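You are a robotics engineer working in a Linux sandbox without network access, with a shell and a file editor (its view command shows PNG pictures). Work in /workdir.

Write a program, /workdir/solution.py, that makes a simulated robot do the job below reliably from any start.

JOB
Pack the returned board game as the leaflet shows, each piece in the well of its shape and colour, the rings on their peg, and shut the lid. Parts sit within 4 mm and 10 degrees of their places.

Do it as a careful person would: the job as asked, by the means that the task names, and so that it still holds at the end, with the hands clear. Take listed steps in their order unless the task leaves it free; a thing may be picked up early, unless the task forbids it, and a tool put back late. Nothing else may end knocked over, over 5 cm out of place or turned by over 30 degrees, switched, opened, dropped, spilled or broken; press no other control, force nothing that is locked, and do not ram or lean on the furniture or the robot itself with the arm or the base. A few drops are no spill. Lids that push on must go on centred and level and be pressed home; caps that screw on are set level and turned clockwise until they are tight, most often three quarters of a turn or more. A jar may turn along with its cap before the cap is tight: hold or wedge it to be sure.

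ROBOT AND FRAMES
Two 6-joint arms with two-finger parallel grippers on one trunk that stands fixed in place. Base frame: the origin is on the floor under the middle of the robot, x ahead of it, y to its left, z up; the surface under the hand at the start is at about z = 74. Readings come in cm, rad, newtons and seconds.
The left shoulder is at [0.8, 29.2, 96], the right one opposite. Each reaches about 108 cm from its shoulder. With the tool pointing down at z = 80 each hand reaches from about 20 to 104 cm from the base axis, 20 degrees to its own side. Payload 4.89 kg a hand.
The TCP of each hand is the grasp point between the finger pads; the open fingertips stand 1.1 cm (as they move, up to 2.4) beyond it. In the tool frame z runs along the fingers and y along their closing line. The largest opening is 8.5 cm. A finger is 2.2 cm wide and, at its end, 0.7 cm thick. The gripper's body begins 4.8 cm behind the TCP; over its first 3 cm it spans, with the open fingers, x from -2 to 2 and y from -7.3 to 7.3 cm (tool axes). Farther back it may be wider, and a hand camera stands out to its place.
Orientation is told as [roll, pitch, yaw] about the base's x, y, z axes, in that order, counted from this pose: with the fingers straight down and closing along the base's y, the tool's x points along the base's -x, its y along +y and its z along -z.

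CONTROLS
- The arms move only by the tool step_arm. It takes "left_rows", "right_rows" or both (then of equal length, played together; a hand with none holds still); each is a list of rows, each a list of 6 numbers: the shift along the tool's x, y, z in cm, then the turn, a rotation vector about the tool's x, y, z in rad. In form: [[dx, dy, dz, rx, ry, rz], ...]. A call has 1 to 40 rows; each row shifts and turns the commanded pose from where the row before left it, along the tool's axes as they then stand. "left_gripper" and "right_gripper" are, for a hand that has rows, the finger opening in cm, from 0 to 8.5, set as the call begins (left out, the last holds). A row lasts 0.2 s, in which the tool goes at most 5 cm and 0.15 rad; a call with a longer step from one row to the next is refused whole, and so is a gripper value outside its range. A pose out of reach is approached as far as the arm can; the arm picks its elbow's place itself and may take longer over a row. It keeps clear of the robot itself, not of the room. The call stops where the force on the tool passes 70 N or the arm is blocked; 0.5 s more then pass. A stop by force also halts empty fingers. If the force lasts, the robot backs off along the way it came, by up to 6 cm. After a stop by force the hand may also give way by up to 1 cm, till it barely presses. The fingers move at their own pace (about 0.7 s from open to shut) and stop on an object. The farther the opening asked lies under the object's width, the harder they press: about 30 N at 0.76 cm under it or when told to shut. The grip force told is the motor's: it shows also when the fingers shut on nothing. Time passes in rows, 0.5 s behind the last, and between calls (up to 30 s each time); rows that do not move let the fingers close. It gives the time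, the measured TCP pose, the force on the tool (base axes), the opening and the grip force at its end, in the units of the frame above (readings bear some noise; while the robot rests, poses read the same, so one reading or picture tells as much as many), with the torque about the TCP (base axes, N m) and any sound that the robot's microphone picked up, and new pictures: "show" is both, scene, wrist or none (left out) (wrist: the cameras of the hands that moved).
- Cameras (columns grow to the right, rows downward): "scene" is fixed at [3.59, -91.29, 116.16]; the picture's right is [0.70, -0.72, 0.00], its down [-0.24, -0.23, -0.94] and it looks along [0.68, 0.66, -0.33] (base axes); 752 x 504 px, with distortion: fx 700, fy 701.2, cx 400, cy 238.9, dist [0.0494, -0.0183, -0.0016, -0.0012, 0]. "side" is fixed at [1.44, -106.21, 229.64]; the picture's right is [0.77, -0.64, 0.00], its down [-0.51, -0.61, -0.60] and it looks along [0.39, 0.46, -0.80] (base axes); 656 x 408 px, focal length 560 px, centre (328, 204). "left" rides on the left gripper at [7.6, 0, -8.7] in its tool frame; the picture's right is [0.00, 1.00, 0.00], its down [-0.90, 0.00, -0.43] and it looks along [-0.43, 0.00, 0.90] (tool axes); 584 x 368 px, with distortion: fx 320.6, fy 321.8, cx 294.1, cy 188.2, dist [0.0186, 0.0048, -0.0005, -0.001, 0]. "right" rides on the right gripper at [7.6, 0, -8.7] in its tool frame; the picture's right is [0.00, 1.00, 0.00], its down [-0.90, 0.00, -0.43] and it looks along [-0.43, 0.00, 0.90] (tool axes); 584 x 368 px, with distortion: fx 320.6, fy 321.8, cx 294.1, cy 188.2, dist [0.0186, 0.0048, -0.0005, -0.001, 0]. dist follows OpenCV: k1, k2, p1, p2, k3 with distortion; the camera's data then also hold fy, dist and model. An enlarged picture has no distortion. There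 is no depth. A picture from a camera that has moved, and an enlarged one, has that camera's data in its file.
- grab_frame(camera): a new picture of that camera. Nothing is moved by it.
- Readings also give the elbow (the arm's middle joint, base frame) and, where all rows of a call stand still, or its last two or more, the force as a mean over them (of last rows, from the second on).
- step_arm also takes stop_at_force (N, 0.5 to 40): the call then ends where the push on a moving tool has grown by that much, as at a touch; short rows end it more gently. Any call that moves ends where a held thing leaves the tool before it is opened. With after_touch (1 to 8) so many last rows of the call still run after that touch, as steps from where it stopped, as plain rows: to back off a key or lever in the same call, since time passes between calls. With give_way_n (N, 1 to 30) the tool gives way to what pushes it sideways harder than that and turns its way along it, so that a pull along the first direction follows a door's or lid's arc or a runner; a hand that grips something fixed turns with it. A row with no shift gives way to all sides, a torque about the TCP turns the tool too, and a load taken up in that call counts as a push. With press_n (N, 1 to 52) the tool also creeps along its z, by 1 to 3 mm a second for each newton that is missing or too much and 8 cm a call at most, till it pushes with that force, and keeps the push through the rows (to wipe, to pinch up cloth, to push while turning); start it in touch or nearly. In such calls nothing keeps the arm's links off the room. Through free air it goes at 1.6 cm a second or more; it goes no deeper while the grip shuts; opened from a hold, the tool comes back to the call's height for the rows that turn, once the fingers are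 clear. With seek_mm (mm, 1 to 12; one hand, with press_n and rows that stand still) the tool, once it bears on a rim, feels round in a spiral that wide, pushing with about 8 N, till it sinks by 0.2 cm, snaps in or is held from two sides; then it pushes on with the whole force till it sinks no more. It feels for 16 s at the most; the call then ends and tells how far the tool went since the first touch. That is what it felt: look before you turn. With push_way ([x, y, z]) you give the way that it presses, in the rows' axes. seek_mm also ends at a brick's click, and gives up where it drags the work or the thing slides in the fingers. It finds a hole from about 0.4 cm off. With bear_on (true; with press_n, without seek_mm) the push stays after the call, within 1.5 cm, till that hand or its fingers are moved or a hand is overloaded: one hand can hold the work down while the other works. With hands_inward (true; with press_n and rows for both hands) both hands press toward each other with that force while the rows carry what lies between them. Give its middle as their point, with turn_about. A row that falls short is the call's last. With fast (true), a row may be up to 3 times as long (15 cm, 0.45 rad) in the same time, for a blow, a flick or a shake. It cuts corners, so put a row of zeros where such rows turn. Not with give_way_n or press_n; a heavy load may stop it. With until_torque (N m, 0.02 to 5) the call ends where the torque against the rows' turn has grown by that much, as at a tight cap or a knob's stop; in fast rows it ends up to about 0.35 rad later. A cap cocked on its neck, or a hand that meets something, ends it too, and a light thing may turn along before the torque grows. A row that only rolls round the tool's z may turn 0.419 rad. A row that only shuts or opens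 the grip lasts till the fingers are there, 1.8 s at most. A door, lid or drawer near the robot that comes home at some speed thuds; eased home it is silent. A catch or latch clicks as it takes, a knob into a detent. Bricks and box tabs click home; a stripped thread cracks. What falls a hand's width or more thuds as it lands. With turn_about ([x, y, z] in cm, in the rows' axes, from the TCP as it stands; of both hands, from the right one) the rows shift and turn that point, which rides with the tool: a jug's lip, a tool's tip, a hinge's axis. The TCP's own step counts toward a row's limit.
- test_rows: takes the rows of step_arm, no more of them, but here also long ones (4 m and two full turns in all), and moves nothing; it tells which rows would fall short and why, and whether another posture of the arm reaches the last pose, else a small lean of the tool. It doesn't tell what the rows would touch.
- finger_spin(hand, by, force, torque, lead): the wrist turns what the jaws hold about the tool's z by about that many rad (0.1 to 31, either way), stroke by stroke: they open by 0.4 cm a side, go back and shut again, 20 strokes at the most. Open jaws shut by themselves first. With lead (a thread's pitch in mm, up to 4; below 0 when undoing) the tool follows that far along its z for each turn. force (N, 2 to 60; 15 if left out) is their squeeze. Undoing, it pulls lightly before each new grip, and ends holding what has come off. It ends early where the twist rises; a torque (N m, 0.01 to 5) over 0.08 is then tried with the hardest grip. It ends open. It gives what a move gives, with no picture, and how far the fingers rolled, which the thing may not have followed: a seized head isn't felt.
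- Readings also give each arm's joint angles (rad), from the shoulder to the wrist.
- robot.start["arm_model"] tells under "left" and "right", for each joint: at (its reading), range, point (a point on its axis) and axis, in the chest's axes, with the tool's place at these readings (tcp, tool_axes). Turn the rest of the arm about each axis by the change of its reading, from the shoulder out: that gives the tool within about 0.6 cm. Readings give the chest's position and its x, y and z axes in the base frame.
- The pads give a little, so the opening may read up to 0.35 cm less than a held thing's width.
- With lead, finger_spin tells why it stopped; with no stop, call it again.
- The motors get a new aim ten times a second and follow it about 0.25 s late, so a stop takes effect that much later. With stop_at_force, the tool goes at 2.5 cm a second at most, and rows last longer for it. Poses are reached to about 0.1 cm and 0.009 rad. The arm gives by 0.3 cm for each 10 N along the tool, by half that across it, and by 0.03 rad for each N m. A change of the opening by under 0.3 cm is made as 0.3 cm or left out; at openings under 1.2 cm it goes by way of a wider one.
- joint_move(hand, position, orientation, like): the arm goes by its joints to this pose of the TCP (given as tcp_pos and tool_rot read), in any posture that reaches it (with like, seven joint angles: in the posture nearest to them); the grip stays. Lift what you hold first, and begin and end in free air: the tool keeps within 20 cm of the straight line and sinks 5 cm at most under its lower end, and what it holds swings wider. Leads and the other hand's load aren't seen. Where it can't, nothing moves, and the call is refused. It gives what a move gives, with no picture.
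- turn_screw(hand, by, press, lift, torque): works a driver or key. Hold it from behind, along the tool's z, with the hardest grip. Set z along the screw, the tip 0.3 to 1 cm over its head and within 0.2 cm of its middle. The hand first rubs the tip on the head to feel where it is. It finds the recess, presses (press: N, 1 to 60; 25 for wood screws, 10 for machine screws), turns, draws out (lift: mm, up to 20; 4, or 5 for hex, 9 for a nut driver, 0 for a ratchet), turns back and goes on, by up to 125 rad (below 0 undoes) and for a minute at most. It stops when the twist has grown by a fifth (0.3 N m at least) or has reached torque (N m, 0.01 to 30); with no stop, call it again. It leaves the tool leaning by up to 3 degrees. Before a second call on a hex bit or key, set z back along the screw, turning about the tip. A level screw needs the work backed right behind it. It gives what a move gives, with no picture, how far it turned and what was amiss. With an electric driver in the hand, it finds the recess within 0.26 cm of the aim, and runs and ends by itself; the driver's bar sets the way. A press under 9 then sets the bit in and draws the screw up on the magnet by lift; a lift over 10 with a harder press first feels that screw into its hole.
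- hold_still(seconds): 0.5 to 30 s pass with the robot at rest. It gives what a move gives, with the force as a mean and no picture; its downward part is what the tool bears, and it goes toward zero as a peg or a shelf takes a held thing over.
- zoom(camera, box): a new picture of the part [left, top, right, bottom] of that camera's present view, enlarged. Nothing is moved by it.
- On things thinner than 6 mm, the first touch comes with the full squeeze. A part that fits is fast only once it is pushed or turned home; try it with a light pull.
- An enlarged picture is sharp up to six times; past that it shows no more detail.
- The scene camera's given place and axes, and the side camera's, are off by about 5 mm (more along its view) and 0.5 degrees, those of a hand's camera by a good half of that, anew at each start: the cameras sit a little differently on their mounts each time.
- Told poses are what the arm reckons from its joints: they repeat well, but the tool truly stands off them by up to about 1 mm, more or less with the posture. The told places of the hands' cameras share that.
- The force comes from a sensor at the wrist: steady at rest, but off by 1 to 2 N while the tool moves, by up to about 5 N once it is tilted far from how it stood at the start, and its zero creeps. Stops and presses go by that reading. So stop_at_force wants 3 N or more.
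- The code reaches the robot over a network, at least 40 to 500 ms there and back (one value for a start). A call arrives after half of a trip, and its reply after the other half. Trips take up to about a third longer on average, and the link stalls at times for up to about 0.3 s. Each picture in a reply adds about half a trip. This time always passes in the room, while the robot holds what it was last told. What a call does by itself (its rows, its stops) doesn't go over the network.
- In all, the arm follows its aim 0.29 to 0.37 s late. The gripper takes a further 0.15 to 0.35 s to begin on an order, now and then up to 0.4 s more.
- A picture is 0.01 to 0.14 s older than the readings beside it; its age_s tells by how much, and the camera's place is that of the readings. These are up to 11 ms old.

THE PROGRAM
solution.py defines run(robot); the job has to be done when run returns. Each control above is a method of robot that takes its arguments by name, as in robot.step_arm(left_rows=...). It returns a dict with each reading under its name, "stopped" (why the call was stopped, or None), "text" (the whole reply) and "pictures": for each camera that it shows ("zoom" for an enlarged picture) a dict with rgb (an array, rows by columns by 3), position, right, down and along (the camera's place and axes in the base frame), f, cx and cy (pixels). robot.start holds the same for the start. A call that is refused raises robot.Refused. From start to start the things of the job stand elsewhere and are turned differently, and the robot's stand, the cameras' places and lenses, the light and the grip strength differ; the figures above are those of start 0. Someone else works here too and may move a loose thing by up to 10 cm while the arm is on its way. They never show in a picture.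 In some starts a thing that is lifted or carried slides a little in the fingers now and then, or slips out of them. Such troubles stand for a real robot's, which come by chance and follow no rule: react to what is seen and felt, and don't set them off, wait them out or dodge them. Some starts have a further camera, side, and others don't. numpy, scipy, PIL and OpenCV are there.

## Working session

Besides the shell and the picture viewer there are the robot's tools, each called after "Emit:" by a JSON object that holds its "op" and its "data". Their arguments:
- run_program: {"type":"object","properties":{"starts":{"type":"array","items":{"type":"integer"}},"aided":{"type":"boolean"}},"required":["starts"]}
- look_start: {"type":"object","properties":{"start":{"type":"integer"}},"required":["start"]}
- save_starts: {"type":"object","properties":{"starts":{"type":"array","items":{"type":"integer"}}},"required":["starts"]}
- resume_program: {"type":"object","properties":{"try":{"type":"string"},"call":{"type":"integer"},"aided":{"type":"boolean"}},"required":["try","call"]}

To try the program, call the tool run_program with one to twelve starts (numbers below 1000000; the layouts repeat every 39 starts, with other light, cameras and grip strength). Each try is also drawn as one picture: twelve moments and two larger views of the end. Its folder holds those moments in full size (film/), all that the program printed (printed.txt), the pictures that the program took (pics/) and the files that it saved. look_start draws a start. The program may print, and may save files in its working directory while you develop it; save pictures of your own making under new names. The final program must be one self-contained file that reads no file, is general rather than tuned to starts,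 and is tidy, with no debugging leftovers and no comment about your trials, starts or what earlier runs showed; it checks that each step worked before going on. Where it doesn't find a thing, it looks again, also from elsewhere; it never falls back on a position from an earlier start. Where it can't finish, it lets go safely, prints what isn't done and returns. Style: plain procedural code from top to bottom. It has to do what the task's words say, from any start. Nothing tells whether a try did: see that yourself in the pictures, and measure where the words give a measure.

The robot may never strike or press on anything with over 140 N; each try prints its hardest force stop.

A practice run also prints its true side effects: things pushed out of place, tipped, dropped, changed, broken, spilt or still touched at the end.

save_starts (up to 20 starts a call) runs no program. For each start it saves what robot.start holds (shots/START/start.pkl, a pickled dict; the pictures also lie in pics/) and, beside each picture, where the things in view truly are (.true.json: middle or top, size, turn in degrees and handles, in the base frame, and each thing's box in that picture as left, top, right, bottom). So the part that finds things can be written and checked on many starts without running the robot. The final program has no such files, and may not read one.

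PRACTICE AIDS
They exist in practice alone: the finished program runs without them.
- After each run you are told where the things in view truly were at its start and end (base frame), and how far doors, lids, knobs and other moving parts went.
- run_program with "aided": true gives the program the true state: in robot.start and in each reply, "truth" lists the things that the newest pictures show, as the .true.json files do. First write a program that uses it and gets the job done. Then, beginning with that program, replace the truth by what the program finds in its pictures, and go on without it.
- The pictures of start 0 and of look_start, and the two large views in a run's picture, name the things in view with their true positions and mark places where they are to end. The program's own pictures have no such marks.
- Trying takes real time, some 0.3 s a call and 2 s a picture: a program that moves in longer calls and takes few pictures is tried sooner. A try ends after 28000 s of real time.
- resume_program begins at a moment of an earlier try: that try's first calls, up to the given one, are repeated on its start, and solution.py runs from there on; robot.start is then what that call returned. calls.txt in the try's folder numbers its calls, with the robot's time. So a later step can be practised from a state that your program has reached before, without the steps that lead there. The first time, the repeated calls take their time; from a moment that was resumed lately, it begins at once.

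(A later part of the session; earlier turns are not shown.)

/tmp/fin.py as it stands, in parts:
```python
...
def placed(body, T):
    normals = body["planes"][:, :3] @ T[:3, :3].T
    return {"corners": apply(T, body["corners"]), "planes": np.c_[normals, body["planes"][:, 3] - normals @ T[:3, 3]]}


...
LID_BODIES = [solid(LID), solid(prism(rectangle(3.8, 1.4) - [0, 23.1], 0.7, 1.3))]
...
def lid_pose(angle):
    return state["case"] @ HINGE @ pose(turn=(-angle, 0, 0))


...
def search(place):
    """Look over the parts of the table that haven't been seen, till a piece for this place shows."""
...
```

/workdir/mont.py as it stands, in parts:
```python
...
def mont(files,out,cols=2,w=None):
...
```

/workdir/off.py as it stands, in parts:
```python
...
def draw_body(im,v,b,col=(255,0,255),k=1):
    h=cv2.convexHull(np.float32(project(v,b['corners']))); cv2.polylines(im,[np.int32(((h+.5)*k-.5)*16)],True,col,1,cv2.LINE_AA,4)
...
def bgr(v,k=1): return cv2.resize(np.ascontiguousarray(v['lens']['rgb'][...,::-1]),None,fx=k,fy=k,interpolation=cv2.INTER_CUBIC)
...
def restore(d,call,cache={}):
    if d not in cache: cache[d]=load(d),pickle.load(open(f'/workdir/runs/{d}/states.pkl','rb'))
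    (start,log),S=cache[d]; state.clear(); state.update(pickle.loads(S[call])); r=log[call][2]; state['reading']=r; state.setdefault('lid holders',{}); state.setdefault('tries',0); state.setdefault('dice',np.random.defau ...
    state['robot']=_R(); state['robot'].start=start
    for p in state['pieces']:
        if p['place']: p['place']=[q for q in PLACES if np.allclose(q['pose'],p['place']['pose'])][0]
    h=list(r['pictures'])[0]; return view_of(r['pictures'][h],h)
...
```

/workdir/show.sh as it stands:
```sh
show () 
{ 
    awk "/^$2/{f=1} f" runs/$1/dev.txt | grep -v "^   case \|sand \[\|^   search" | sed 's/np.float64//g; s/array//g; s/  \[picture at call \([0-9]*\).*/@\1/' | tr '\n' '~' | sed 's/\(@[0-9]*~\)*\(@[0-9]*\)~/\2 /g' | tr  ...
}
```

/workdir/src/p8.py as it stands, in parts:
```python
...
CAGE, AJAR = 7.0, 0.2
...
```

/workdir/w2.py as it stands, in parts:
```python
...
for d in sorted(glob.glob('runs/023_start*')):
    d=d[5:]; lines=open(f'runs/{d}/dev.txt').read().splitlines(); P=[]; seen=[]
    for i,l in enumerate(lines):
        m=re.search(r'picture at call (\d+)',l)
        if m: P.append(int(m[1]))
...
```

Emit:
{"op": "run_program", "data": {"starts": [60,61,62,63,64,65,66,67,68,69,70,71]}}

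```text
start 60: the program ran to its end; ended at 1369 s after 489 calls; force stops 0; side effects: none; picture: runs/025_start60/film.png
truly, at the start (base frame, cm): wooden game case middle [78.1, -5.5, 76.2], turned -89.0 degrees; purple card pack middle [63.3, 35.9, 76.1], turned -8.0 degrees; teal card pack middle [70.7, -30.0, 76.1], turned 64.0 degrees; white die middle [82.8, 23.4, 74.9], turned -99.0 degrees; white die middle [95.8, 43.0, 74.9], turned 166.0 degrees; red boat middle [62.2, 14.6, 75.3], turned 128.0 degrees; blue boat middle [83.5, -40.1, 75.3], turned -23.0 degrees; green boat middle [84.8, 31.0, 75.3], turned -168.0 degrees; yellow boat middle [99.8, -19.6, 75.3], turned 108.0 degrees; island tile middle [63.8, 30.4, 74.9], turned -104.0 degrees; island tile middle [59.1, -26.8, 74.9], turned -81.0 degrees; island tile middle [92.6, 35.0, 74.9], turned -8.0 degrees; life ring middle [75.3, 21.1, 74.5], turned 28.0 degrees; life ring middle [62.1, 22.9, 74.5], turned -142.0 degrees; life ring middle [63.1, -39.9, 74.5], turned -132.0 degrees; sand timer middle [70.2, -42.0, 76.2], turned -27.0 degrees
truly, at the end (base frame, cm): wooden game case middle [78.1, -5.5, 76.2], turned -89.0 degrees; purple card pack middle [70.8, 5.3, 76.7], turned -89.0 degrees; teal card pack middle [70.9, -3.3, 76.7], turned 91.0 degrees; white die middle [71.1, -17.1, 75.5], turned -89.0 degrees; white die middle [71.1, -11.4, 75.5], turned -180.0 degrees; red boat middle [75.8, 5.9, 75.9], turned -90.0 degrees; blue boat middle [75.9, -1.7, 75.9], turned -89.0 degrees; green boat middle [75.9, -9.5, 75.9], turned -89.0 degrees; yellow boat middle [76.1, -17.1, 75.9], turned -89.0 degrees; island tile middle [80.8, 6.3, 75.5], turned -89.0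 degrees; island tile middle [81.0, -6.9, 75.5], turned -90.0 degrees; island tile middle [80.8, -0.3, 75.5], turned -29.0 degrees; life ring middle [82.3, -17.1, 77.1], turned 30.0 degrees; life ring middle [82.2, -17.1, 76.1], turned -141.0 degrees; life ring middle [82.3, -17.1, 75.1], turned -132.0 degrees; sand timer middle [81.0, -12.0, 76.8], turned -28.0 degrees
LID failed None
Took 1461 s real, 489 calls

start 61: the program ran to its end; ended at 1385 s after 498 calls; force stops 0; side effects: none; picture: runs/025_start61/film.png
truly, at the start (base frame, cm): wooden game case middle [77.6, -2.7, 76.2], turned -87.0 degrees; purple card pack middle [63.2, 38.8, 76.1], turned -13.0 degrees; teal card pack middle [61.3, -11.3, 76.1], turned 87.0 degrees; white die middle [91.6, 39.2, 74.9], turned -177.0 degrees; white die middle [81.5, 49.7, 74.9], turned -22.0 degrees; red boat middle [92.1, 47.9, 75.3], turned 58.0 degrees; blue boat middle [69.5, -30.7, 75.3], turned 70.0 degrees; green boat middle [94.8, 17.6, 75.3], turned -121.0 degrees; yellow boat middle [77.6, -37.0, 75.3], turned -176.0 degrees; island tile middle [64.4, 19.8, 74.9], turned -140.0 degrees; island tile middle [67.7, -46.3, 74.9], turned 24.0 degrees; island tile middle [76.1, 44.5, 74.9], turned 160.0 degrees; life ring middle [68.9, 27.3, 74.5], turned 15.0 degrees; life ring middle [82.4, 22.1, 74.5], turned -17.0 degrees; life ring middle [62.1, -29.2, 74.5], turned 144.0 degrees; sand timer middle [101.3, -22.6, 76.2], turned -179.0 degrees
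truly, at the end (base frame, cm): wooden game case middle [77.6, -2.7, 76.2], turned -87.0 degrees; purple card pack middle [69.8, 7.9, 76.7], turned -87.0 degrees; teal card pack middle [70.3, -1.0, 76.7], turned 94.0 degrees; white die middle [71.0, -14.5, 75.5], turned -177.0 degrees; white die middle [70.8, -8.8, 75.5], turned 3.0 degrees; red boat middle [74.7, 8.6, 75.9], turned -86.0 degrees; blue boat middle [75.1, 1.0, 75.9], turned -87.0 degrees; green boat middle [75.6, -6.7, 75.9], turned -86.0 degrees; yellow boat middle [76.1, -14.3, 75.9], turned -87.0 degrees; island tile middle [79.8, 9.3, 75.5], turned -147.0 degrees; island tile middle [80.5, -3.9, 75.5], turned -27.0 degrees; island tile middle [80.1, 2.7, 75.5], turned 153.0 degrees; life ring middle [82.3, -14.0, 76.1], turned 19.0 degrees; life ring middle [82.3, -14.0, 77.1], turned -29.0 degrees; life ring middle [82.3, -14.0, 75.1], turned 145.0 degrees; sand timer middle [80.8, -8.8, 76.8], turned -147.0 degrees
LID failed None
Took 1455 s real, 498 calls

start 62: the program ran to its end; ended at 1320 s after 453 calls; force stops 0; side effects: none; picture: runs/025_start62/film.png
truly, at the start (base frame, cm): wooden game case middle [80.8, -0.6, 76.2], turned -86.0 degrees; purple card pack middle [65.6, 34.5, 76.1], turned 50.0 degrees; teal card pack middle [69.8, -32.1, 76.1], turned -19.0 degrees; white die middle [71.5, 54.8, 74.9], turned 180.0 degrees; white die middle [78.9, 26.4, 74.9], turned 179.0 degrees; red boat middle [85.6, 38.8, 75.3], turned 91.0 degrees; blue boat middle [75.7, -23.2, 75.3], turned -98.0 degrees; green boat middle [66.2, 21.8, 75.3], turned -120.0 degrees; yellow boat middle [96.5, -42.0, 75.3], turned 84.0 degrees; island tile middle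 [59.9, 14.1, 74.9], turned 139.0 degrees; island tile middle [110.1, -24.0, 74.9], turned -144.0 degrees; island tile middle [74.1, 31.8, 74.9], turned 83.0 degrees; life ring middle [59.6, 21.8, 74.5], turned 79.0 degrees; life ring middle [87.5, 28.8, 74.5], turned -42.0 degrees; life ring middle [82.7, -45.8, 74.5], turned -27.0 degrees; sand timer middle [69.6, -25.9, 76.2], turned 132.0 degrees
truly, at the end (base frame, cm): wooden game case middle [80.8, -0.6, 76.2], turned -86.0 degrees; purple card pack middle [72.8, 9.9, 76.7], turned 94.0 degrees; teal card pack middle [73.5, 1.1, 76.7], turned -85.0 degrees; white die middle [74.0, -6.9, 75.5], turned -175.0 degrees; white die middle [74.4, -12.6, 75.5], turned -176.0 degrees; red boat middle [77.9, 10.7, 75.9], turned -86.0 degrees; blue boat middle [78.3, 3.1, 75.9], turned -86.0 degrees; green boat middle [78.8, -4.6, 75.9], turned -86.0 degrees; yellow boat middle [79.4, -12.2, 75.9], turned -87.0 degrees; island tile middle [82.9, 11.4, 75.5], turned 153.0 degrees; island tile middle [83.6, -1.9, 75.5], turned -26.0 degrees; island tile middle [83.3, 4.8, 75.5], turned 93.0 degrees; life ring middle [85.6, -11.9, 76.1], turned 82.0 degrees; life ring middle [85.6, -11.8, 77.1], turned -38.0 degrees; life ring middle [85.5, -11.9, 75.1], turned -24.0 degrees; sand timer middle [84.0, -6.8, 76.8], turned 154.0 degrees
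Took 1292 s real, 453 calls

start 63: the program ran to its end; ended at 1434 s after 532 calls; force stops 0; side effects: none; picture: runs/025_start63/film.png
truly, at the start (base frame, cm): wooden game case middle [73.0, 0.4, 76.2], turned -92.0 degrees; purple card pack middle [55.3, 42.4, 76.1], turned -61.0 degrees; teal card pack middle [54.2, -16.4, 76.1], turned 103.0 degrees; white die middle [92.7, 15.8, 74.9], turned -160.0 degrees; white die middle [80.7, 40.5, 74.9], turned -179.0 degrees; red boat middle [60.1, 23.4, 75.3], turned 83.0 degrees; blue boat middle [96.1, -12.2, 75.3], turned 32.0 degrees; green boat middle [75.8, 35.3, 75.3], turned 125.0 degrees; yellow boat middle [68.8, -42.4, 75.3], turned -146.0 degrees; island tile middle [67.6, 24.5, 74.9], turned 48.0 degrees; island tile middle [61.5, -25.3, 74.9], turned -147.0 degrees; island tile middle [66.3, 40.7, 74.9], turned -101.0 degrees; life ring middle [74.9, 28.6, 74.5], turned 109.0 degrees; life ring middle [70.9, 54.0, 74.5], turned 33.0 degrees; life ring middle [81.4, -29.1, 74.5], turned 49.0 degrees; sand timer middle [74.4, -30.9, 76.2], turned 11.0 degrees
truly, at the end (base frame, cm): wooden game case middle [73.0, 0.5, 76.2], turned -92.0 degrees; purple card pack middle [66.3, 11.7, 76.7], turned -92.0 degrees; teal card pack middle [65.9, 3.0, 76.7], turned 88.0 degrees; white die middle [65.3, -10.7, 75.5], turned -3.0 degrees; white die middle [65.6, -5.1, 75.5], turned 178.0 degrees; red boat middle [71.3, 12.1, 75.9], turned -92.0 degrees; blue boat middle [70.9, 4.4, 75.9], turned -92.0 degrees; green boat middle [70.6, -3.3, 75.9], turned -92.0 degrees; yellow boat middle [70.3, -10.9, 75.9], turned -93.0 degrees; island tile middle [76.2, 12.3, 75.5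], turned 27.0 degrees; island tile middle [75.7, -1.0, 75.5], turned -152.0 degrees; island tile middle [76.1, 5.6, 75.5], turned -93.0 degrees; life ring middle [76.5, -11.2, 76.1], turned 106.0 degrees; life ring middle [76.5, -11.2, 77.1], turned 44.0 degrees; life ring middle [76.6, -11.3, 75.1], turned 45.0 degrees; sand timer middle [75.5, -6.0, 76.8], turned 27.0 degrees
The white die slipped out of the fingers.
The white die slipped out of the fingers.
Took 1474 s real, 532 calls

start 64: the program ran to its end; ended at 1084 s after 423 calls; force stops 0; side effects: none; picture: runs/025_start64/film.png
truly, at the start (base frame, cm): wooden game case middle [68.9, 5.7, 76.2], turned -92.0 degrees; purple card pack middle [70.2, 42.4, 76.1], turned 36.0 degrees; teal card pack middle [94.0, -17.6, 76.1], turned 76.0 degrees; white die middle [59.8, 47.4, 74.9], turned 80.0 degrees; white die middle [73.3, 56.1, 74.9], turned -13.0 degrees; red boat middle [64.6, 54.5, 75.3], turned 4.0 degrees; blue boat middle [68.1, -26.0, 75.3], turned 73.0 degrees; green boat middle [77.4, 37.4, 75.3], turned -111.0 degrees; yellow boat middle [67.0, -43.6, 75.3], turned -143.0 degrees; island tile middle [58.9, 28.6, 74.9], turned -3.0 degrees; island tile middle [58.8, -25.0, 74.9], turned -8.0 degrees; island tile middle [83.8, 43.4, 74.9], turned 117.0 degrees; life ring middle [61.3, 36.4, 74.5], turned 89.0 degrees; life ring middle [91.4, 46.1, 74.5], turned 92.0 degrees; life ring middle [70.8, -34.7, 74.5], turned -114.0 degrees; sand timer middle [81.8, -29.4, 76.2], turned 51.0 degrees
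truly, at the end (base frame, cm): wooden game case middle [68.9, 5.6, 76.2], turned -92.0 degrees; purple card pack middle [62.1, 16.9, 76.7], turned 88.0 degrees; teal card pack middle [61.8, 8.0, 76.7], turned 88.0 degrees; white die middle [61.6, 0.1, 75.5], turned 88.0 degrees; white die middle [61.3, -5.7, 75.5], turned -2.0 degrees; red boat middle [67.1, 17.2, 75.9], turned -92.0 degrees; blue boat middle [66.9, 9.5, 75.9], turned -92.0 degrees; green boat middle [66.6, 1.8, 75.9], turned -91.0 degrees; yellow boat middle [66.4, -5.8, 75.9], turned -92.0 degrees; island tile middle [72.0, 17.4, 75.5], turned -32.0 degrees; island tile middle [71.6, 4.2, 75.5], turned 28.0 degrees; island tile middle [71.9, 10.7, 75.5], turned 88.0 degrees; life ring middle [72.6, -6.0, 76.1], turned 116.0 degrees; life ring middle [72.6, -6.1, 77.1], turned 92.0 degrees; life ring middle [72.6, -6.1, 75.1], turned -100.0 degrees; sand timer middle [71.5, -0.8, 76.8], turned 29.0 degrees
Took 1082 s real, 423 calls

start 65: the program ran to its end; ended at 1111 s after 457 calls; force stops 0; side effects: none; picture: runs/025_start65/film.png
truly, at the start (base frame, cm): wooden game case middle [79.1, -7.0, 76.2], turned -89.0 degrees; purple card pack middle [79.1, 16.5, 76.1], turned -10.0 degrees; teal card pack middle [82.2, -36.5, 76.1], turned -162.0 degrees; white die middle [63.9, 11.7, 74.9], turned 100.0 degrees; white die middle [80.3, 26.7, 74.9], turned -114.0 degrees; red boat middle [64.4, 25.9, 75.3], turned 172.0 degrees; blue boat middle [74.6, -39.8, 75.3], turned -120.0 degrees; green boat middle [93.4, 29.9, 75.3], turned 132.0 degrees; yellow boat middle [81.2, -45.1, 75.3], turned -154.0 degrees; island tile middle [87.6, 17.1, 74.9], turned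 -30.0 degrees; island tile middle [90.2, -37.6, 74.9], turned 93.0 degrees; island tile middle [66.8, 37.6, 74.9], turned 135.0 degrees; life ring middle [86.1, 28.8, 74.5], turned -165.0 degrees; life ring middle [67.4, 17.9, 74.5], turned 4.0 degrees; life ring middle [66.6, -40.8, 74.5], turned 80.0 degrees; sand timer middle [70.2, -48.3, 76.2], turned 59.0 degrees
truly, at the end (base frame, cm): wooden game case middle [84.5, -11.5, 76.2], turned -82.0 degrees; purple card pack middle [75.8, -1.8, 76.7], turned -82.0 degrees; teal card pack middle [77.0, -10.3, 76.7], turned -81.0 degrees; white die middle [79.0, -23.9, 75.5], turned 98.0 degrees; white die middle [78.2, -18.3, 75.5], turned -82.0 degrees; red boat middle [80.6, -0.5, 75.9], turned -81.0 degrees; blue boat middle [81.8, -8.1, 75.9], turned -82.0 degrees; green boat middle [82.9, -15.7, 75.9], turned -82.0 degrees; yellow boat middle [84.1, -23.3, 75.9], turned -82.0 degrees; island tile middle [85.6, 0.5, 75.5], turned -22.0 degrees; island tile middle [86.5, -6.0, 75.5], turned 99.0 degrees; island tile middle [87.5, -12.5, 75.5], turned 158.0 degrees; life ring middle [90.1, -22.4, 77.1], turned -157.0 degrees; life ring middle [90.2, -22.4, 76.1], turned 11.0 degrees; life ring middle [90.2, -22.5, 75.1], turned 87.0 degrees; sand timer middle [88.3, -17.4, 76.8], turned 38.0 degrees
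Took 1118 s real, 457 calls

start 66: the program ran to its end; ended at 1568 s after 579 calls; force stops 0; side effects: none; picture: runs/025_start66/film.png
truly, at the start (base frame, cm): wooden game case middle [84.0, 1.1, 76.2], turned -93.0 degrees; purple card pack middle [74.7, 50.4, 76.1], turned 125.0 degrees; teal card pack middle [96.6, -24.3, 76.1], turned 87.0 degrees; white die middle [68.8, 2.2, 74.9], turned 85.0 degrees; white die middle [71.9, 42.6, 74.9], turned 129.0 degrees; red boat middle [79.9, 27.9, 75.3], turned -81.0 degrees; blue boat middle [67.7, -43.4, 75.3], turned 94.0 degrees; green boat middle [85.9, 28.4, 75.3], turned 22.0 degrees; yellow boat middle [69.4, -28.0, 75.3], turned 63.0 degrees; island tile middle [67.2, 13.9, 74.9], turned -38.0 degrees; island tile middle [77.6, -35.6, 74.9], turned -173.0 degrees; island tile middle [89.6, 48.9, 74.9], turned -75.0 degrees; life ring middle [87.5, 37.3, 74.5], turned -83.0 degrees; life ring middle [97.9, 39.0, 74.5], turned -116.0 degrees; life ring middle [101.6, -34.2, 74.5], turned -172.0 degrees; sand timer middle [79.0, -25.1, 76.2], turned 150.0 degrees
truly, at the end (base frame, cm): wooden game case middle [84.0, 1.1, 76.2], turned -93.0 degrees; purple card pack middle [77.3, 12.4, 76.7], turned 88.0 degrees; teal card pack middle [76.9, 3.7, 76.7], turned -92.0 degrees; white die middle [76.6, -4.3, 75.5], turned 88.0 degrees; white die middle [76.3, -10.1, 75.5], turned 87.0 degrees; red boat middle [82.3, 12.7, 75.9], turned -93.0 degrees; blue boat middle [82.0, 5.0, 75.9], turned -92.0 degrees; green boat middle [81.6, -2.6, 75.9], turned -93.0 degrees; yellow boat middle [81.4, -10.3, 75.9], turned -93.0 degrees; island tile middle [87.3, 12.8, 75.5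], turned -33.0 degrees; island tile middle [87.0, 6.2, 75.5], turned -153.0 degrees; island tile middle [86.7, -0.5, 75.5], turned 87.0 degrees; life ring middle [87.4, -10.6, 76.1], turned -72.0 degrees; life ring middle [87.5, -10.6, 77.1], turned -118.0 degrees; life ring middle [87.5, -10.7, 75.1], turned -159.0 degrees; sand timer middle [86.5, -5.5, 76.8], turned 148.0 degrees
The purple card pack slipped out of the fingers.
The teal card pack slipped out of the fingers.
The green island slipped out of the fingers.
The green island slipped out of the fingers.
Took 1497 s real, 579 calls

start 67: the program ran to its end; ended at 1381 s after 495 calls; force stops 0; side effects: none; picture: runs/025_start67/film.png
truly, at the start (base frame, cm): wooden game case middle [73.9, 2.2, 76.2], turned -91.0 degrees; purple card pack middle [85.8, 36.0, 76.1], turned 166.0 degrees; teal card pack middle [58.1, -35.5, 76.1], turned 25.0 degrees; white die middle [62.5, 50.3, 74.9], turned 145.0 degrees; white die middle [75.0, 49.3, 74.9], turned -74.0 degrees; red boat middle [56.4, 35.7, 75.3], turned -114.0 degrees; blue boat middle [93.4, -35.4, 75.3], turned -59.0 degrees; green boat middle [57.0, 46.0, 75.3], turned -112.0 degrees; yellow boat middle [83.8, -49.6, 75.3], turned -114.0 degrees; island tile middle [75.2, 41.5, 74.9], turned -162.0 degrees; island tile middle [57.3, -5.0, 74.9], turned 148.0 degrees; island tile middle [71.8, 26.8, 74.9], turned -97.0 degrees; life ring middle [86.0, 49.6, 74.5], turned 21.0 degrees; life ring middle [79.7, 30.2, 74.5], turned 51.0 degrees; life ring middle [101.1, -18.1, 74.5], turned -89.0 degrees; sand timer middle [70.6, -31.3, 76.2], turned 129.0 degrees
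truly, at the end (base frame, cm): wooden game case middle [73.9, 2.1, 76.2], turned -91.0 degrees; purple card pack middle [67.0, 13.3, 76.7], turned 89.0 degrees; teal card pack middle [66.7, 4.5, 76.7], turned 88.0 degrees; white die middle [66.6, -3.4, 75.5], turned 179.0 degrees; white die middle [66.4, -9.3, 75.5], turned -91.0 degrees; red boat middle [71.9, 13.7, 75.9], turned -91.0 degrees; blue boat middle [71.8, 6.0, 75.9], turned -91.0 degrees; green boat middle [71.6, -1.7, 75.9], turned -91.0 degrees; yellow boat middle [71.5, -9.4, 75.9], turned -91.0 degrees; island tile middle [76.7, 0.6, 75.5], turned -152.0 degrees; island tile middle [76.8, 7.3, 75.5], turned 149.0 degrees; island tile middle [76.9, 13.9, 75.5], turned -91.0 degrees; life ring middle [77.7, -9.5, 76.1], turned 20.0 degrees; life ring middle [77.6, -9.5, 75.1], turned 67.0 degrees; life ring middle [77.7, -9.5, 77.1], turned 135.0 degrees; sand timer middle [76.5, -4.3, 76.8], turned 148.0 degrees
Took 1520 s real, 495 calls

start 68: the program ran to its end; ended at 1396 s after 522 calls; force stops 0; side effects: none; picture: runs/025_start68/film.png
truly, at the start (base frame, cm): wooden game case middle [75.7, 5.5, 76.2], turned -103.0 degrees; purple card pack middle [80.2, 61.0, 76.1], turned 0.0 degrees; teal card pack middle [88.6, -37.7, 76.1], turned -136.0 degrees; white die middle [78.9, 54.0, 74.9], turned -95.0 degrees; white die middle [83.2, 36.5, 74.9], turned 17.0 degrees; red boat middle [88.7, 42.3, 75.3], turned 87.0 degrees; blue boat middle [77.4, -32.2, 75.3], turned 0.0 degrees; green boat middle [84.9, 29.4, 75.3], turned -142.0 degrees; yellow boat middle [77.9, -40.9, 75.3], turned 87.0 degrees; island tile middle [81.9, 47.5, 74.9], turned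 163.0 degrees; island tile middle [54.1, -4.6, 74.9], turned -164.0 degrees; island tile middle [74.5, 34.7, 74.9], turned -59.0 degrees; life ring middle [53.2, 20.3, 74.5], turned -165.0 degrees; life ring middle [56.3, 50.1, 74.5], turned -35.0 degrees; life ring middle [57.2, -27.9, 74.5], turned 67.0 degrees; sand timer middle [78.0, -19.0, 76.2], turned 106.0 degrees
truly, at the end (base frame, cm): wooden game case middle [75.7, 5.5, 76.2], turned -103.0 degrees; purple card pack middle [71.1, 17.8, 76.7], turned 77.0 degrees; teal card pack middle [69.1, 9.1, 76.7], turned -102.0 degrees; white die middle [66.1, -4.2, 75.5], turned -103.0 degrees; white die middle [67.4, 1.4, 75.5], turned -13.0 degrees; red boat middle [76.1, 17.3, 75.9], turned -103.0 degrees; blue boat middle [74.4, 9.6, 75.9], turned -103.0 degrees; green boat middle [72.7, 2.0, 75.9], turned -103.0 degrees; yellow boat middle [71.1, -5.3, 75.9], turned -103.0 degrees; island tile middle [78.1, 3.4, 75.5], turned 137.0 degrees; island tile middle [79.6, 9.8, 75.5], turned -163.0 degrees; island tile middle [81.0, 16.4, 75.5], turned -43.0 degrees; life ring middle [77.1, -6.7, 76.1], turned -163.0 degrees; life ring middle [77.1, -6.7, 77.1], turned -20.0 degrees; life ring middle [77.0, -6.7, 75.1], turned 52.0 degrees; sand timer middle [77.0, -1.3, 76.8], turned 77.0 degrees
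The white die slipped out of the fingers.
The orange ring slipped out of the fingers.
The red beacon slipped out of the fingers.
Took 1374 s real, 522 calls

start 69: the program ran to its end; ended at 1322 s after 457 calls; force stops 0; side effects: none; picture: runs/025_start69/film.png
truly, at the start (base frame, cm): wooden game case middle [71.5, -10.0, 76.2], turned -90.0 degrees; purple card pack middle [54.6, 24.6, 76.1], turned -111.0 degrees; teal card pack middle [75.1, -46.6, 76.1], turned -134.0 degrees; white die middle [54.5, 3.0, 74.9], turned -54.0 degrees; white die middle [65.5, 25.9, 74.9], turned -2.0 degrees; red boat middle [80.0, 17.3, 75.3], turned 48.0 degrees; blue boat middle [56.7, -32.8, 75.3], turned -135.0 degrees; green boat middle [90.7, -3.8, 75.3], turned -94.0 degrees; yellow boat middle [85.7, -47.6, 75.3], turned -99.0 degrees; island tile middle [83.8, 24.2, 74.9], turned 19.0 degrees; island tile middle [62.2, -56.2, 74.9], turned 96.0 degrees; island tile middle [63.5, 34.4, 74.9], turned -162.0 degrees; life ring middle [90.9, 31.0, 74.5], turned 9.0 degrees; life ring middle [54.8, 13.7, 74.5], turned -127.0 degrees; life ring middle [61.7, -47.6, 74.5], turned -17.0 degrees; sand timer middle [66.7, -33.8, 76.2], turned -94.0 degrees
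truly, at the end (base frame, cm): wooden game case middle [71.5, -10.0, 76.2], turned -90.0 degrees; purple card pack middle [64.3, 1.0, 76.7], turned -91.0 degrees; teal card pack middle [64.4, -7.9, 76.7], turned -90.0 degrees; white die middle [64.3, -15.9, 75.5], turned -90.0 degrees; white die middle [64.2, -21.5, 75.5], turned 0.0 degrees; red boat middle [69.3, 1.5, 75.9], turned -89.0 degrees; blue boat middle [69.3, -6.2, 75.9], turned -90.0 degrees; green boat middle [69.3, -13.9, 75.9], turned -90.0 degrees; yellow boat middle [69.3, -21.6, 75.9], turned -90.0 degrees; island tile middle [74.3, 1.8, 75.5], turned 30.0 degrees; island tile middle [74.3, -11.4, 75.5], turned 91.0 degrees; island tile middle [74.3, -4.9, 75.5], turned -150.0 degrees; life ring middle [75.5, -21.6, 77.1], turned -4.0 degrees; life ring middle [75.5, -21.7, 76.1], turned -128.0 degrees; life ring middle [75.5, -21.7, 75.1], turned -17.0 degrees; sand timer middle [74.3, -16.4, 76.8], turned -90.0 degrees
Took 1376 s real, 457 calls

start 70: the program ran to its end; ended at 1104 s after 424 calls; force stops 0; side effects: none; picture: runs/025_start70/film.png
truly, at the start (base frame, cm): wooden game case middle [74.1, -8.4, 76.2], turned -94.0 degrees; purple card pack middle [58.6, 43.8, 76.1], turned 173.0 degrees; teal card pack middle [62.8, -34.5, 76.1], turned 36.0 degrees; white die middle [56.7, 2.0, 74.9], turned 138.0 degrees; white die middle [70.6, 35.3, 74.9], turned 115.0 degrees; red boat middle [74.3, 28.8, 75.3], turned -98.0 degrees; blue boat middle [94.3, -40.0, 75.3], turned -66.0 degrees; green boat middle [84.2, 28.9, 75.3], turned 8.0 degrees; yellow boat middle [83.1, -30.8, 75.3], turned -80.0 degrees; island tile middle [63.3, 27.6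, 74.9], turned -161.0 degrees; island tile middle [75.2, -48.3, 74.9], turned -122.0 degrees; island tile middle [57.9, 9.2, 74.9], turned -98.0 degrees; life ring middle [69.5, 14.9, 74.5], turned 104.0 degrees; life ring middle [84.8, 14.5, 74.5], turned 113.0 degrees; life ring middle [87.5, -58.4, 74.5], turned -51.0 degrees; sand timer middle [75.5, -34.4, 76.2], turned -28.0 degrees
truly, at the end (base frame, cm): wooden game case middle [74.1, -8.4, 76.2], turned -94.0 degrees; purple card pack middle [67.6, 3.0, 76.7], turned 86.0 degrees; teal card pack middle [67.1, -5.8, 76.7], turned 86.0 degrees; white die middle [66.4, -13.8, 75.5], turned 86.0 degrees; white die middle [66.1, -19.5, 75.5], turned 86.0 degrees; red boat middle [72.7, 3.3, 75.9], turned -94.0 degrees; green boat middle [71.5, -12.2, 75.9], turned -94.0 degrees; yellow boat middle [71.1, -19.9, 75.9], turned -94.0 degrees; island tile middle [77.1, -3.4, 75.5], turned -154.0 degrees; island tile middle [76.8, -9.9, 75.5], turned -154.0 degrees; island tile middle [77.7, 3.1, 75.5], turned -94.0 degrees; life ring middle [77.2, -20.2, 75.1], turned 97.0 degrees; life ring middle [77.2, -20.2, 77.1], turned 109.0 degrees; life ring middle [77.2, -20.2, 76.1], turned -52.0 degrees; sand timer middle [76.4, -15.0, 76.8], turned -30.0 degrees; red beacon middle [82.4, 2.8, 76.7], turned 105.0 degrees
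Took 1132 s real, 424 calls

start 71: the program ran to its end; ended at 1037 s after 420 calls; force stops 0; side effects: none; picture: runs/025_start71/film.png
truly, at the start (base frame, cm): wooden game case middle [69.3, -9.3, 76.2], turned -91.0 degrees; purple card pack middle [74.4, 30.1, 76.1], turned -51.0 degrees; teal card pack middle [72.8, -41.5, 76.1], turned -170.0 degrees; white die middle [73.0, 13.2, 74.9], turned 124.0 degrees; white die middle [60.3, 40.1, 74.9], turned 34.0 degrees; red boat middle [66.9, 14.6, 75.3], turned 130.0 degrees; blue boat middle [58.7, -30.7, 75.3], turned -158.0 degrees; green boat middle [55.9, 19.9, 75.3], turned 88.0 degrees; yellow boat middle [79.2, -51.5, 75.3], turned -171.0 degrees; island tile middle [76.6, 46.6, 74.9], turned 99.0 degrees; island tile middle [88.7, -57.7, 74.9], turned 3.0 degrees; island tile middle [68.4, 38.1, 74.9], turned -3.0 degrees; life ring middle [82.5, 28.0, 74.5], turned 72.0 degrees; life ring middle [79.8, 37.2, 74.5], turned -149.0 degrees; life ring middle [76.5, -58.5, 74.5], turned 40.0 degrees; sand timer middle [69.6, -32.7, 76.2], turned 8.0 degrees
truly, at the end (base frame, cm): wooden game case middle [69.3, -9.3, 76.2], turned -91.0 degrees; purple card pack middle [62.4, 1.8, 76.7], turned -92.0 degrees; teal card pack middle [62.2, -7.0, 76.7], turned -91.0 degrees; white die middle [62.0, -14.9, 75.5], turned 89.0 degrees; white die middle [61.9, -20.7, 75.5], turned -2.0 degrees; red boat middle [67.4, 2.3, 75.9], turned -91.0 degrees; blue boat middle [67.2, -5.5, 75.9], turned -92.0 degrees; green boat middle [67.1, -13.2, 75.9], turned -91.0 degrees; yellow boat middle [66.9, -20.9, 75.9], turned -91.0 degrees; island tile middle [72.2, -4.2, 75.5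], turned 89.0 degrees; island tile middle [72.1, -10.8, 75.5], turned -31.0 degrees; island tile middle [72.4, 2.4, 75.5], turned -31.0 degrees; life ring middle [73.1, -21.1, 76.1], turned 56.0 degrees; life ring middle [73.1, -21.0, 77.1], turned -149.0 degrees; life ring middle [73.1, -21.0, 75.1], turned 43.0 degrees; sand timer middle [72.0, -15.9, 76.8], turned 29.0 degrees
Took 1052 s real, 420 calls
```

```bash
cd /workdir && for d in runs/025*; do echo "== $d $(awk '/^   lid /{f=1} f' $d/dev.txt | grep -v "picture at\|^   case" | sed 's/np.float64//g' | cut -c1-70 | tr '\n' ';')"; done; grep -n "sought\|draw\|hold " runs/025*/dev.txt; . ./show.sh; N=$(grep -n "sought" runs/025_start65/dev.txt | head -1 | cut -d: -f1); sed -n "$((N-30)),$((N+22))p" runs/025_start65/dev.txt | cut -c1-140
```

```text
== runs/025_start60    lid left [-1.   19.5   0.96  0.35 -1.  ];   ajar 0.41 0.49;   raised 114.3 114.3 0.0;LID failed None;   lid left [-1.   16.    0.96  0.35  1.  ];   ajar 0.5 0.11;  <call 481: ['heard: thud']>;   gap 0.14736939860696907;Took 1461 s real, 489 calls;
== runs/025_start61    lid left [-1.   19.5   0.96  0.35 -1.  ];   ajar 0.44 0.5;   raised 113.7 113.7 0.0;LID failed None;   lid left [-1.   16.    0.96  0.35 -1.  ];   ajar 0.24 0.19;  <call 490: ['heard: thud']>;   gap 0.12736939860697305;Took 1455 s real, 498 calls;
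== runs/025_start62    lid left [-1.   19.5   0.96  0.35 -1.  ];   ajar 0.81 0.37;  <call 445: ['heard: thud']>;   gap 0.12736939860697305;Took 1292 s real, 453 calls;
== runs/025_start63    lid right [ 1.   19.5   0.96  0.    1.  ];   ajar 0.61 0.21;  <call 523: ['heard: thud']>;   gap 0.15736939860695998;Took 1474 s real, 532 calls;
== runs/025_start64    lid left [-1.   19.5   0.96  0.   -1.  ];   ajar 0.87 0.48;   gap 0.1673693986069651;Took 1082 s real, 423 calls;
== runs/025_start65    lid left [-1.   16.    0.96  0.35  1.  ];   ajar 0.41 0.19;  <call 449: ['heard: thud']>;   gap 0.21736939860697646;Took 1118 s real, 457 calls;
== runs/025_start66    lid right [ 1.   16.    0.96 -0.35 -1.  ];   ajar 0.56 0.18;  <call 570: ['heard: thud']>;   gap 0.13736939860697817;Took 1497 s real, 579 calls;
== runs/025_start67    lid right [ 1.   19.5   0.96  0.    1.  ];   ajar 0.75 0.19;   gap 0.1673693986069793;Took 1520 s real, 495 calls;
== runs/025_start68    lid right [ 1.   19.5   0.96 -0.35 -1.  ];   ajar 0.53 0.12;  <call 513: ['heard: thud']>;   gap 0.14736939860696907;Took 1374 s real, 522 calls;
== runs/025_start69    lid left [-1.   19.5   0.96  0.35 -1.  ];   ajar 0.7 0.22;  <call 449: ['heard: thud']>;   gap 0.1573693986069742;Took 1376 s real, 457 calls;
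== runs/025_start70    lid right [ 1.   19.5   0.96  0.    1.  ];   ajar 0.64 0.39;  <call 415: ['heard: thud']>;   gap 0.14736939860696907;Took 1132 s real, 424 calls;
== runs/025_start71    lid left [-1.   19.5   0.96  0.35 -1.  ];   ajar 0.5 0.38;  <call 412: ['heard: thud']>;   gap 0.15736939860695998;Took 1052 s real, 420 calls;
runs/025_start65/dev.txt:33:   sought 0.9 [ 5.37 -4.54]
  [picture at call 8, t 21.2]
  [picture at call 10, t 23.7]
  [picture at call 13, t 34.1]
  [picture at call 15, t 40.5]
  [picture at call 17, t 45.0]
  [picture at call 19, t 47.6]
   stack 0.71 [113.  -53.5] [113.6 -53.4] 0.06
  [picture at call 22, t 62.6]
  [picture at call 24, t 69.2]
  [picture at call 27, t 80.4]
calibrated left 7 [ 0.37 -0.13 -0.37]
  [picture at call 30, t 97.4]
  [picture at call 32, t 102.8]
  [picture at call 34, t 109.3]
calibrated right 7 [ 0.33  0.01 -0.2 ]
19 pieces
white die 109.3
  [picture at call 37, t 125.2]
   fit 0.91 True 0.0
   take left [80.4 26.7] 0.82 0.15 0.12 0 1.1
  [picture at call 44, t 141.7]
   load 0.63 1.02 [-0.05  0.01  0.26] [-0.   -0.04  0.  ]
   case 251 0.09 [-0.2   0.04] 0.09
  [picture at call 46, t 145.8]
   load 0.94 0.94 [-0.07 -0.   -0.  ] [-0. -0.  0.]
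   case 109 0.11 [-0.26 -0.01] 0.11
   relayed [ 62.  -16.   73.8] 1.0
  [picture at call 54, t 173.2]
  [picture at call 57, t 188.6]
  [picture at call 60, t 201.9]
   sought 0.9 [ 5.37 -4.54]
  [picture at call 62, t 210.4]
   fit 0.76 True 0.01
   take right [ 62. -16.] 0.73 0.07 0.03 8 0.6
  [picture at call 69, t 224.1]
   load 1.03 1.03 [-0.   0.1  0. ] [-0.  0.  0.]
   case 270 0.83 [0.03 0.1 ] 0.83
  [picture at call 72, t 228.6]
   load 1.02 1.02 [0.01 0.03 0.  ] [ 0. -0.  0.]
   case 190 0.71 [-0.01 -0.01] 0.71
   entry [0.09 0.02 1.13]
   down stopped in row 11 [-0.05 -0.03 -0.02]
  [picture at call 78, t 238.9]
   case 265 0.8 [ 0.02 -0.01] 0.8
   seated 1.05 [0.03 0.03 0.  ] die
white die 238.9
  [picture at call 80, t 244.4]
   fit 0.83 True 0.0
   take right [64.  11.7] 0.76 0.14 0.1 0 0.9
  [picture at call 87, t 260.0]
   load 0.97 0.97 [-0.08  0.06  0.  ] [-0. -0.  0.]
   case 180 0.81 [0.01 0.01] 0.81
  [picture at call 90, t 264.5]
```

```bash
cd /workdir && export OMP_NUM_THREADS=1 && grep -n "def measure_lid" -A16 src/p4a.py && grep -n "def colours" -A42 src/p4a.py && grep -n "def case_marks" -A14 src/p4a.py && cat > w9.py <<'E'
exec(open('off.py').read())
import re
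ims=[]
for d in ['025_start60','025_start61','024_start44','024_start49']:
    L=open(f'runs/{d}/dev.txt').read().splitlines()
    for i,l in enumerate(L):
        if l.startswith('   ajar') and any(x.startswith('   lid ') for x in L[:i]):
            c=int(re.search(r'call (\d+)',L[i-1])[1]); v=restore(d,c); im=bgr(v,1)
            draw_body(im,v,placed(LID_BODIES[0],lid_pose(AJAR-0.04)))
            cv2.putText(im,d[4:]+l,(5,25),0,0.7,(0,0,255),2); ims.append(im)
    restore.__defaults__[0].clear()
mont(ims,'v/a.png',3,520)
E
python3 w9.py
```

```text
287:def measure_lid(views, angles):
288-    """The angle at which the lid's edges fit the views best, and the share of them that fit."""
289-    marks = box_marks([LID], state["scenery"], -2)
290-    fits = [refine(views, lid_pose(angle), marks, (0, 0, 0, 0.1, 0, 0), (1.5, 0.7, 0.4)) for angle in angles]
291-    T, _, support = max(fits, key=lambda fit: fit[2])
292-    return -turn_of(inv(lid_pose(0)) @ T)[0], support
293-
294-
295-def find_scenery(views):
296-    """The leaflet by its white foot, and the stack of boxes by the print on top and then by its edges."""
297-    yaws, bodies = np.radians(np.arange(-30, 31, 2)), lid_bodies() + case_bodies(WALLS + TRAY[:1])
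298-    strip = [("pale", rectangle(2.5, 42) + [1.25, 0])]
299-    top = [("teal", rectangle(20, 6) + [0, 10.3]), ("teal", rectangle(20, 4) - [0, 11.3]),
300-           ("green", rectangle(18.4, 6.4) - [0, 5.8])]
301-    match, T = find_print(views, TABLE, strip, rectangle(6.5, 52) - [0.75, 0], yaws, bodies)
302-    found = [placed(LEAFLET, T)] if match > 0.35 else []
303-    match, T = find_print(views, TABLE + 10, top, rectangle(26, 33), yaws, bodies)
72:def colours(view):
73-    """A mask of the picture for each colour."""
74-    if "masks" not in view:
75-        rgb = view["rgb"] / state["tint"][view["hand"]]
76-        (hue, purity, light), white = cv2.split(cv2.cvtColor(rgb, cv2.COLOR_RGB2HSV)), rgb.min(2)
77-        masks = {name: ((hue - low) % 360 < high - low) & (purity > np.where(light > 0.8, pale, dark)) & (light > 0.08)
78-                 for name, (low, high, pale, dark) in HUES.items()}
79-        masks["table"] = (abs(hue - 52) < 25) & (purity > 0.1) & (purity < 0.47 - 0.13 * light) & (light > 0.12)
80-        masks["grey"] = (purity < 0.13) | (abs(hue - 52) < 35) & (purity < 0.3)
81-        masks["lit table"] = masks["table"] & (light > 0.72)
82-        light = light * (cv2.blur(np.float32(masks["table"]), (61, 61)) + 0.01) / (
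83-            cv2.blur(light * masks["table"], (61, 61)) + 0.01)
84-        masks["pale"] = (purity < 0.11) & (light > 0.7)
85-        masks["white"] = (purity < 0.13) & (light > 1.14)
86-        masks["black"] = (light < 0.78) & (purity < 0.25) & (0.92 * rgb[..., :2].max(2) < rgb[..., 2] + 0.005)
87-        masks["dark"] = masks["black"] | (light < 0.55)
88-        around = cv2.medianBlur(np.uint8(120 * white.clip(max=2)), 91) / 120
89-        masks["light"] = masks["grey"] & (white > 1.3 * around + 0.03)
90-        ridges = np.uint8(masks["grey"] & (cv2.morphologyEx(white, cv2.MORPH_TOPHAT, disc(7)) > 0.12))
91-        masks["posts"] = cv2.morphologyEx(ridges, cv2.MORPH_CLOSE, disc(15)) > 0
92-        view["masks"] = masks
93-    return view["masks"]
94-
95-
96-def edge_offsets(view, spots, normals, reach, signs):
97-    """How far along the normals the nearest strong edges lie, and how strong they are.
98-
99-    A sign other than zero tells on which side the edge is lighter.
100-    """
101-    steps = np.arange(-reach - 1, reach + 1.01, 0.5)
102-    lines = spots[:, None] + steps[:, None] * normals[:, None]
103-    profile = sum(sample(view["rgb"], lines + aside * normals[:, None, ::-1] * [-1, 1]) for aside in (-1.5, 0, 1.5)) / 3
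104-    change, steps = profile[:, 2:] - profile[:, :-2], steps[2:-2]
105-    slope = np.where(signs[:, None] == 0, norm(change, axis=2), (change.sum(2) * signs[:, None] / 1.73).clip(0))
106-    before, here, after = slope[:, :-2], slope[:, 1:-1], slope[:, 2:]
107-    merit = np.where((here >= before) & (here > after), here * np.exp(-(steps / reach) ** 2), 0)
108-    best = np.arange(len(spots)), merit.argmax(1)
109-    shift = 0.25 * (before - after)[best] / np.minimum((before - 2 * here + after)[best], -1e-6)
110-    return steps[best[1]] + shift.clip(-0.5, 0.5), np.where(merit[best] > 0, here[best], 0)
111-
112-
113-def refine(views, T, marks, spread, reaches, axes=None, mount_spread=(0,) * 6):
114-    """Fit a body's pose to the edges in the views, and with mount_spread the camera's seat too.
176:def case_marks(view, T):
177-    rows = CASE_LINES
178-    rays = apply(inv(T), camera(view)[:3, 3]) - rows[:, :3]
179-    facing = (np.cross(rows[:, 3:6], UP) * rays).sum(1) * rows[:, 8] / rays[:, 2]
180-    sharp = view["lens"]["f"] / norm(rays, axis=1) > 13
181-    rows = rows[(facing > rows[:, 7]) & (sharp | (rows[:, 2] != RIM))]
182-    points = apply(T, rows[:, :3] + 0.03 * UP)
183-    seen = in_sight(view, points, case_bodies(WALLS + [POST]) + lid_bodies(), 10)
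184-    seen &= ~hidden(camera(view)[:3, 3], points, [body_of(piece) for piece in state["pieces"]], 0.25)
185-    return np.c_[rows[:, :7], np.ones(len(rows))][seen]
186-
187-
188-def box_marks(hulls, bodies, up_to=99):
189-    """The marks of a few big boxes that stand among these bodies: their edges, up to this y."""
190-    rows, own = np.vstack([edges_of(hull, 1.2) for hull in hulls]), [solid(hull) for hull in hulls]
```

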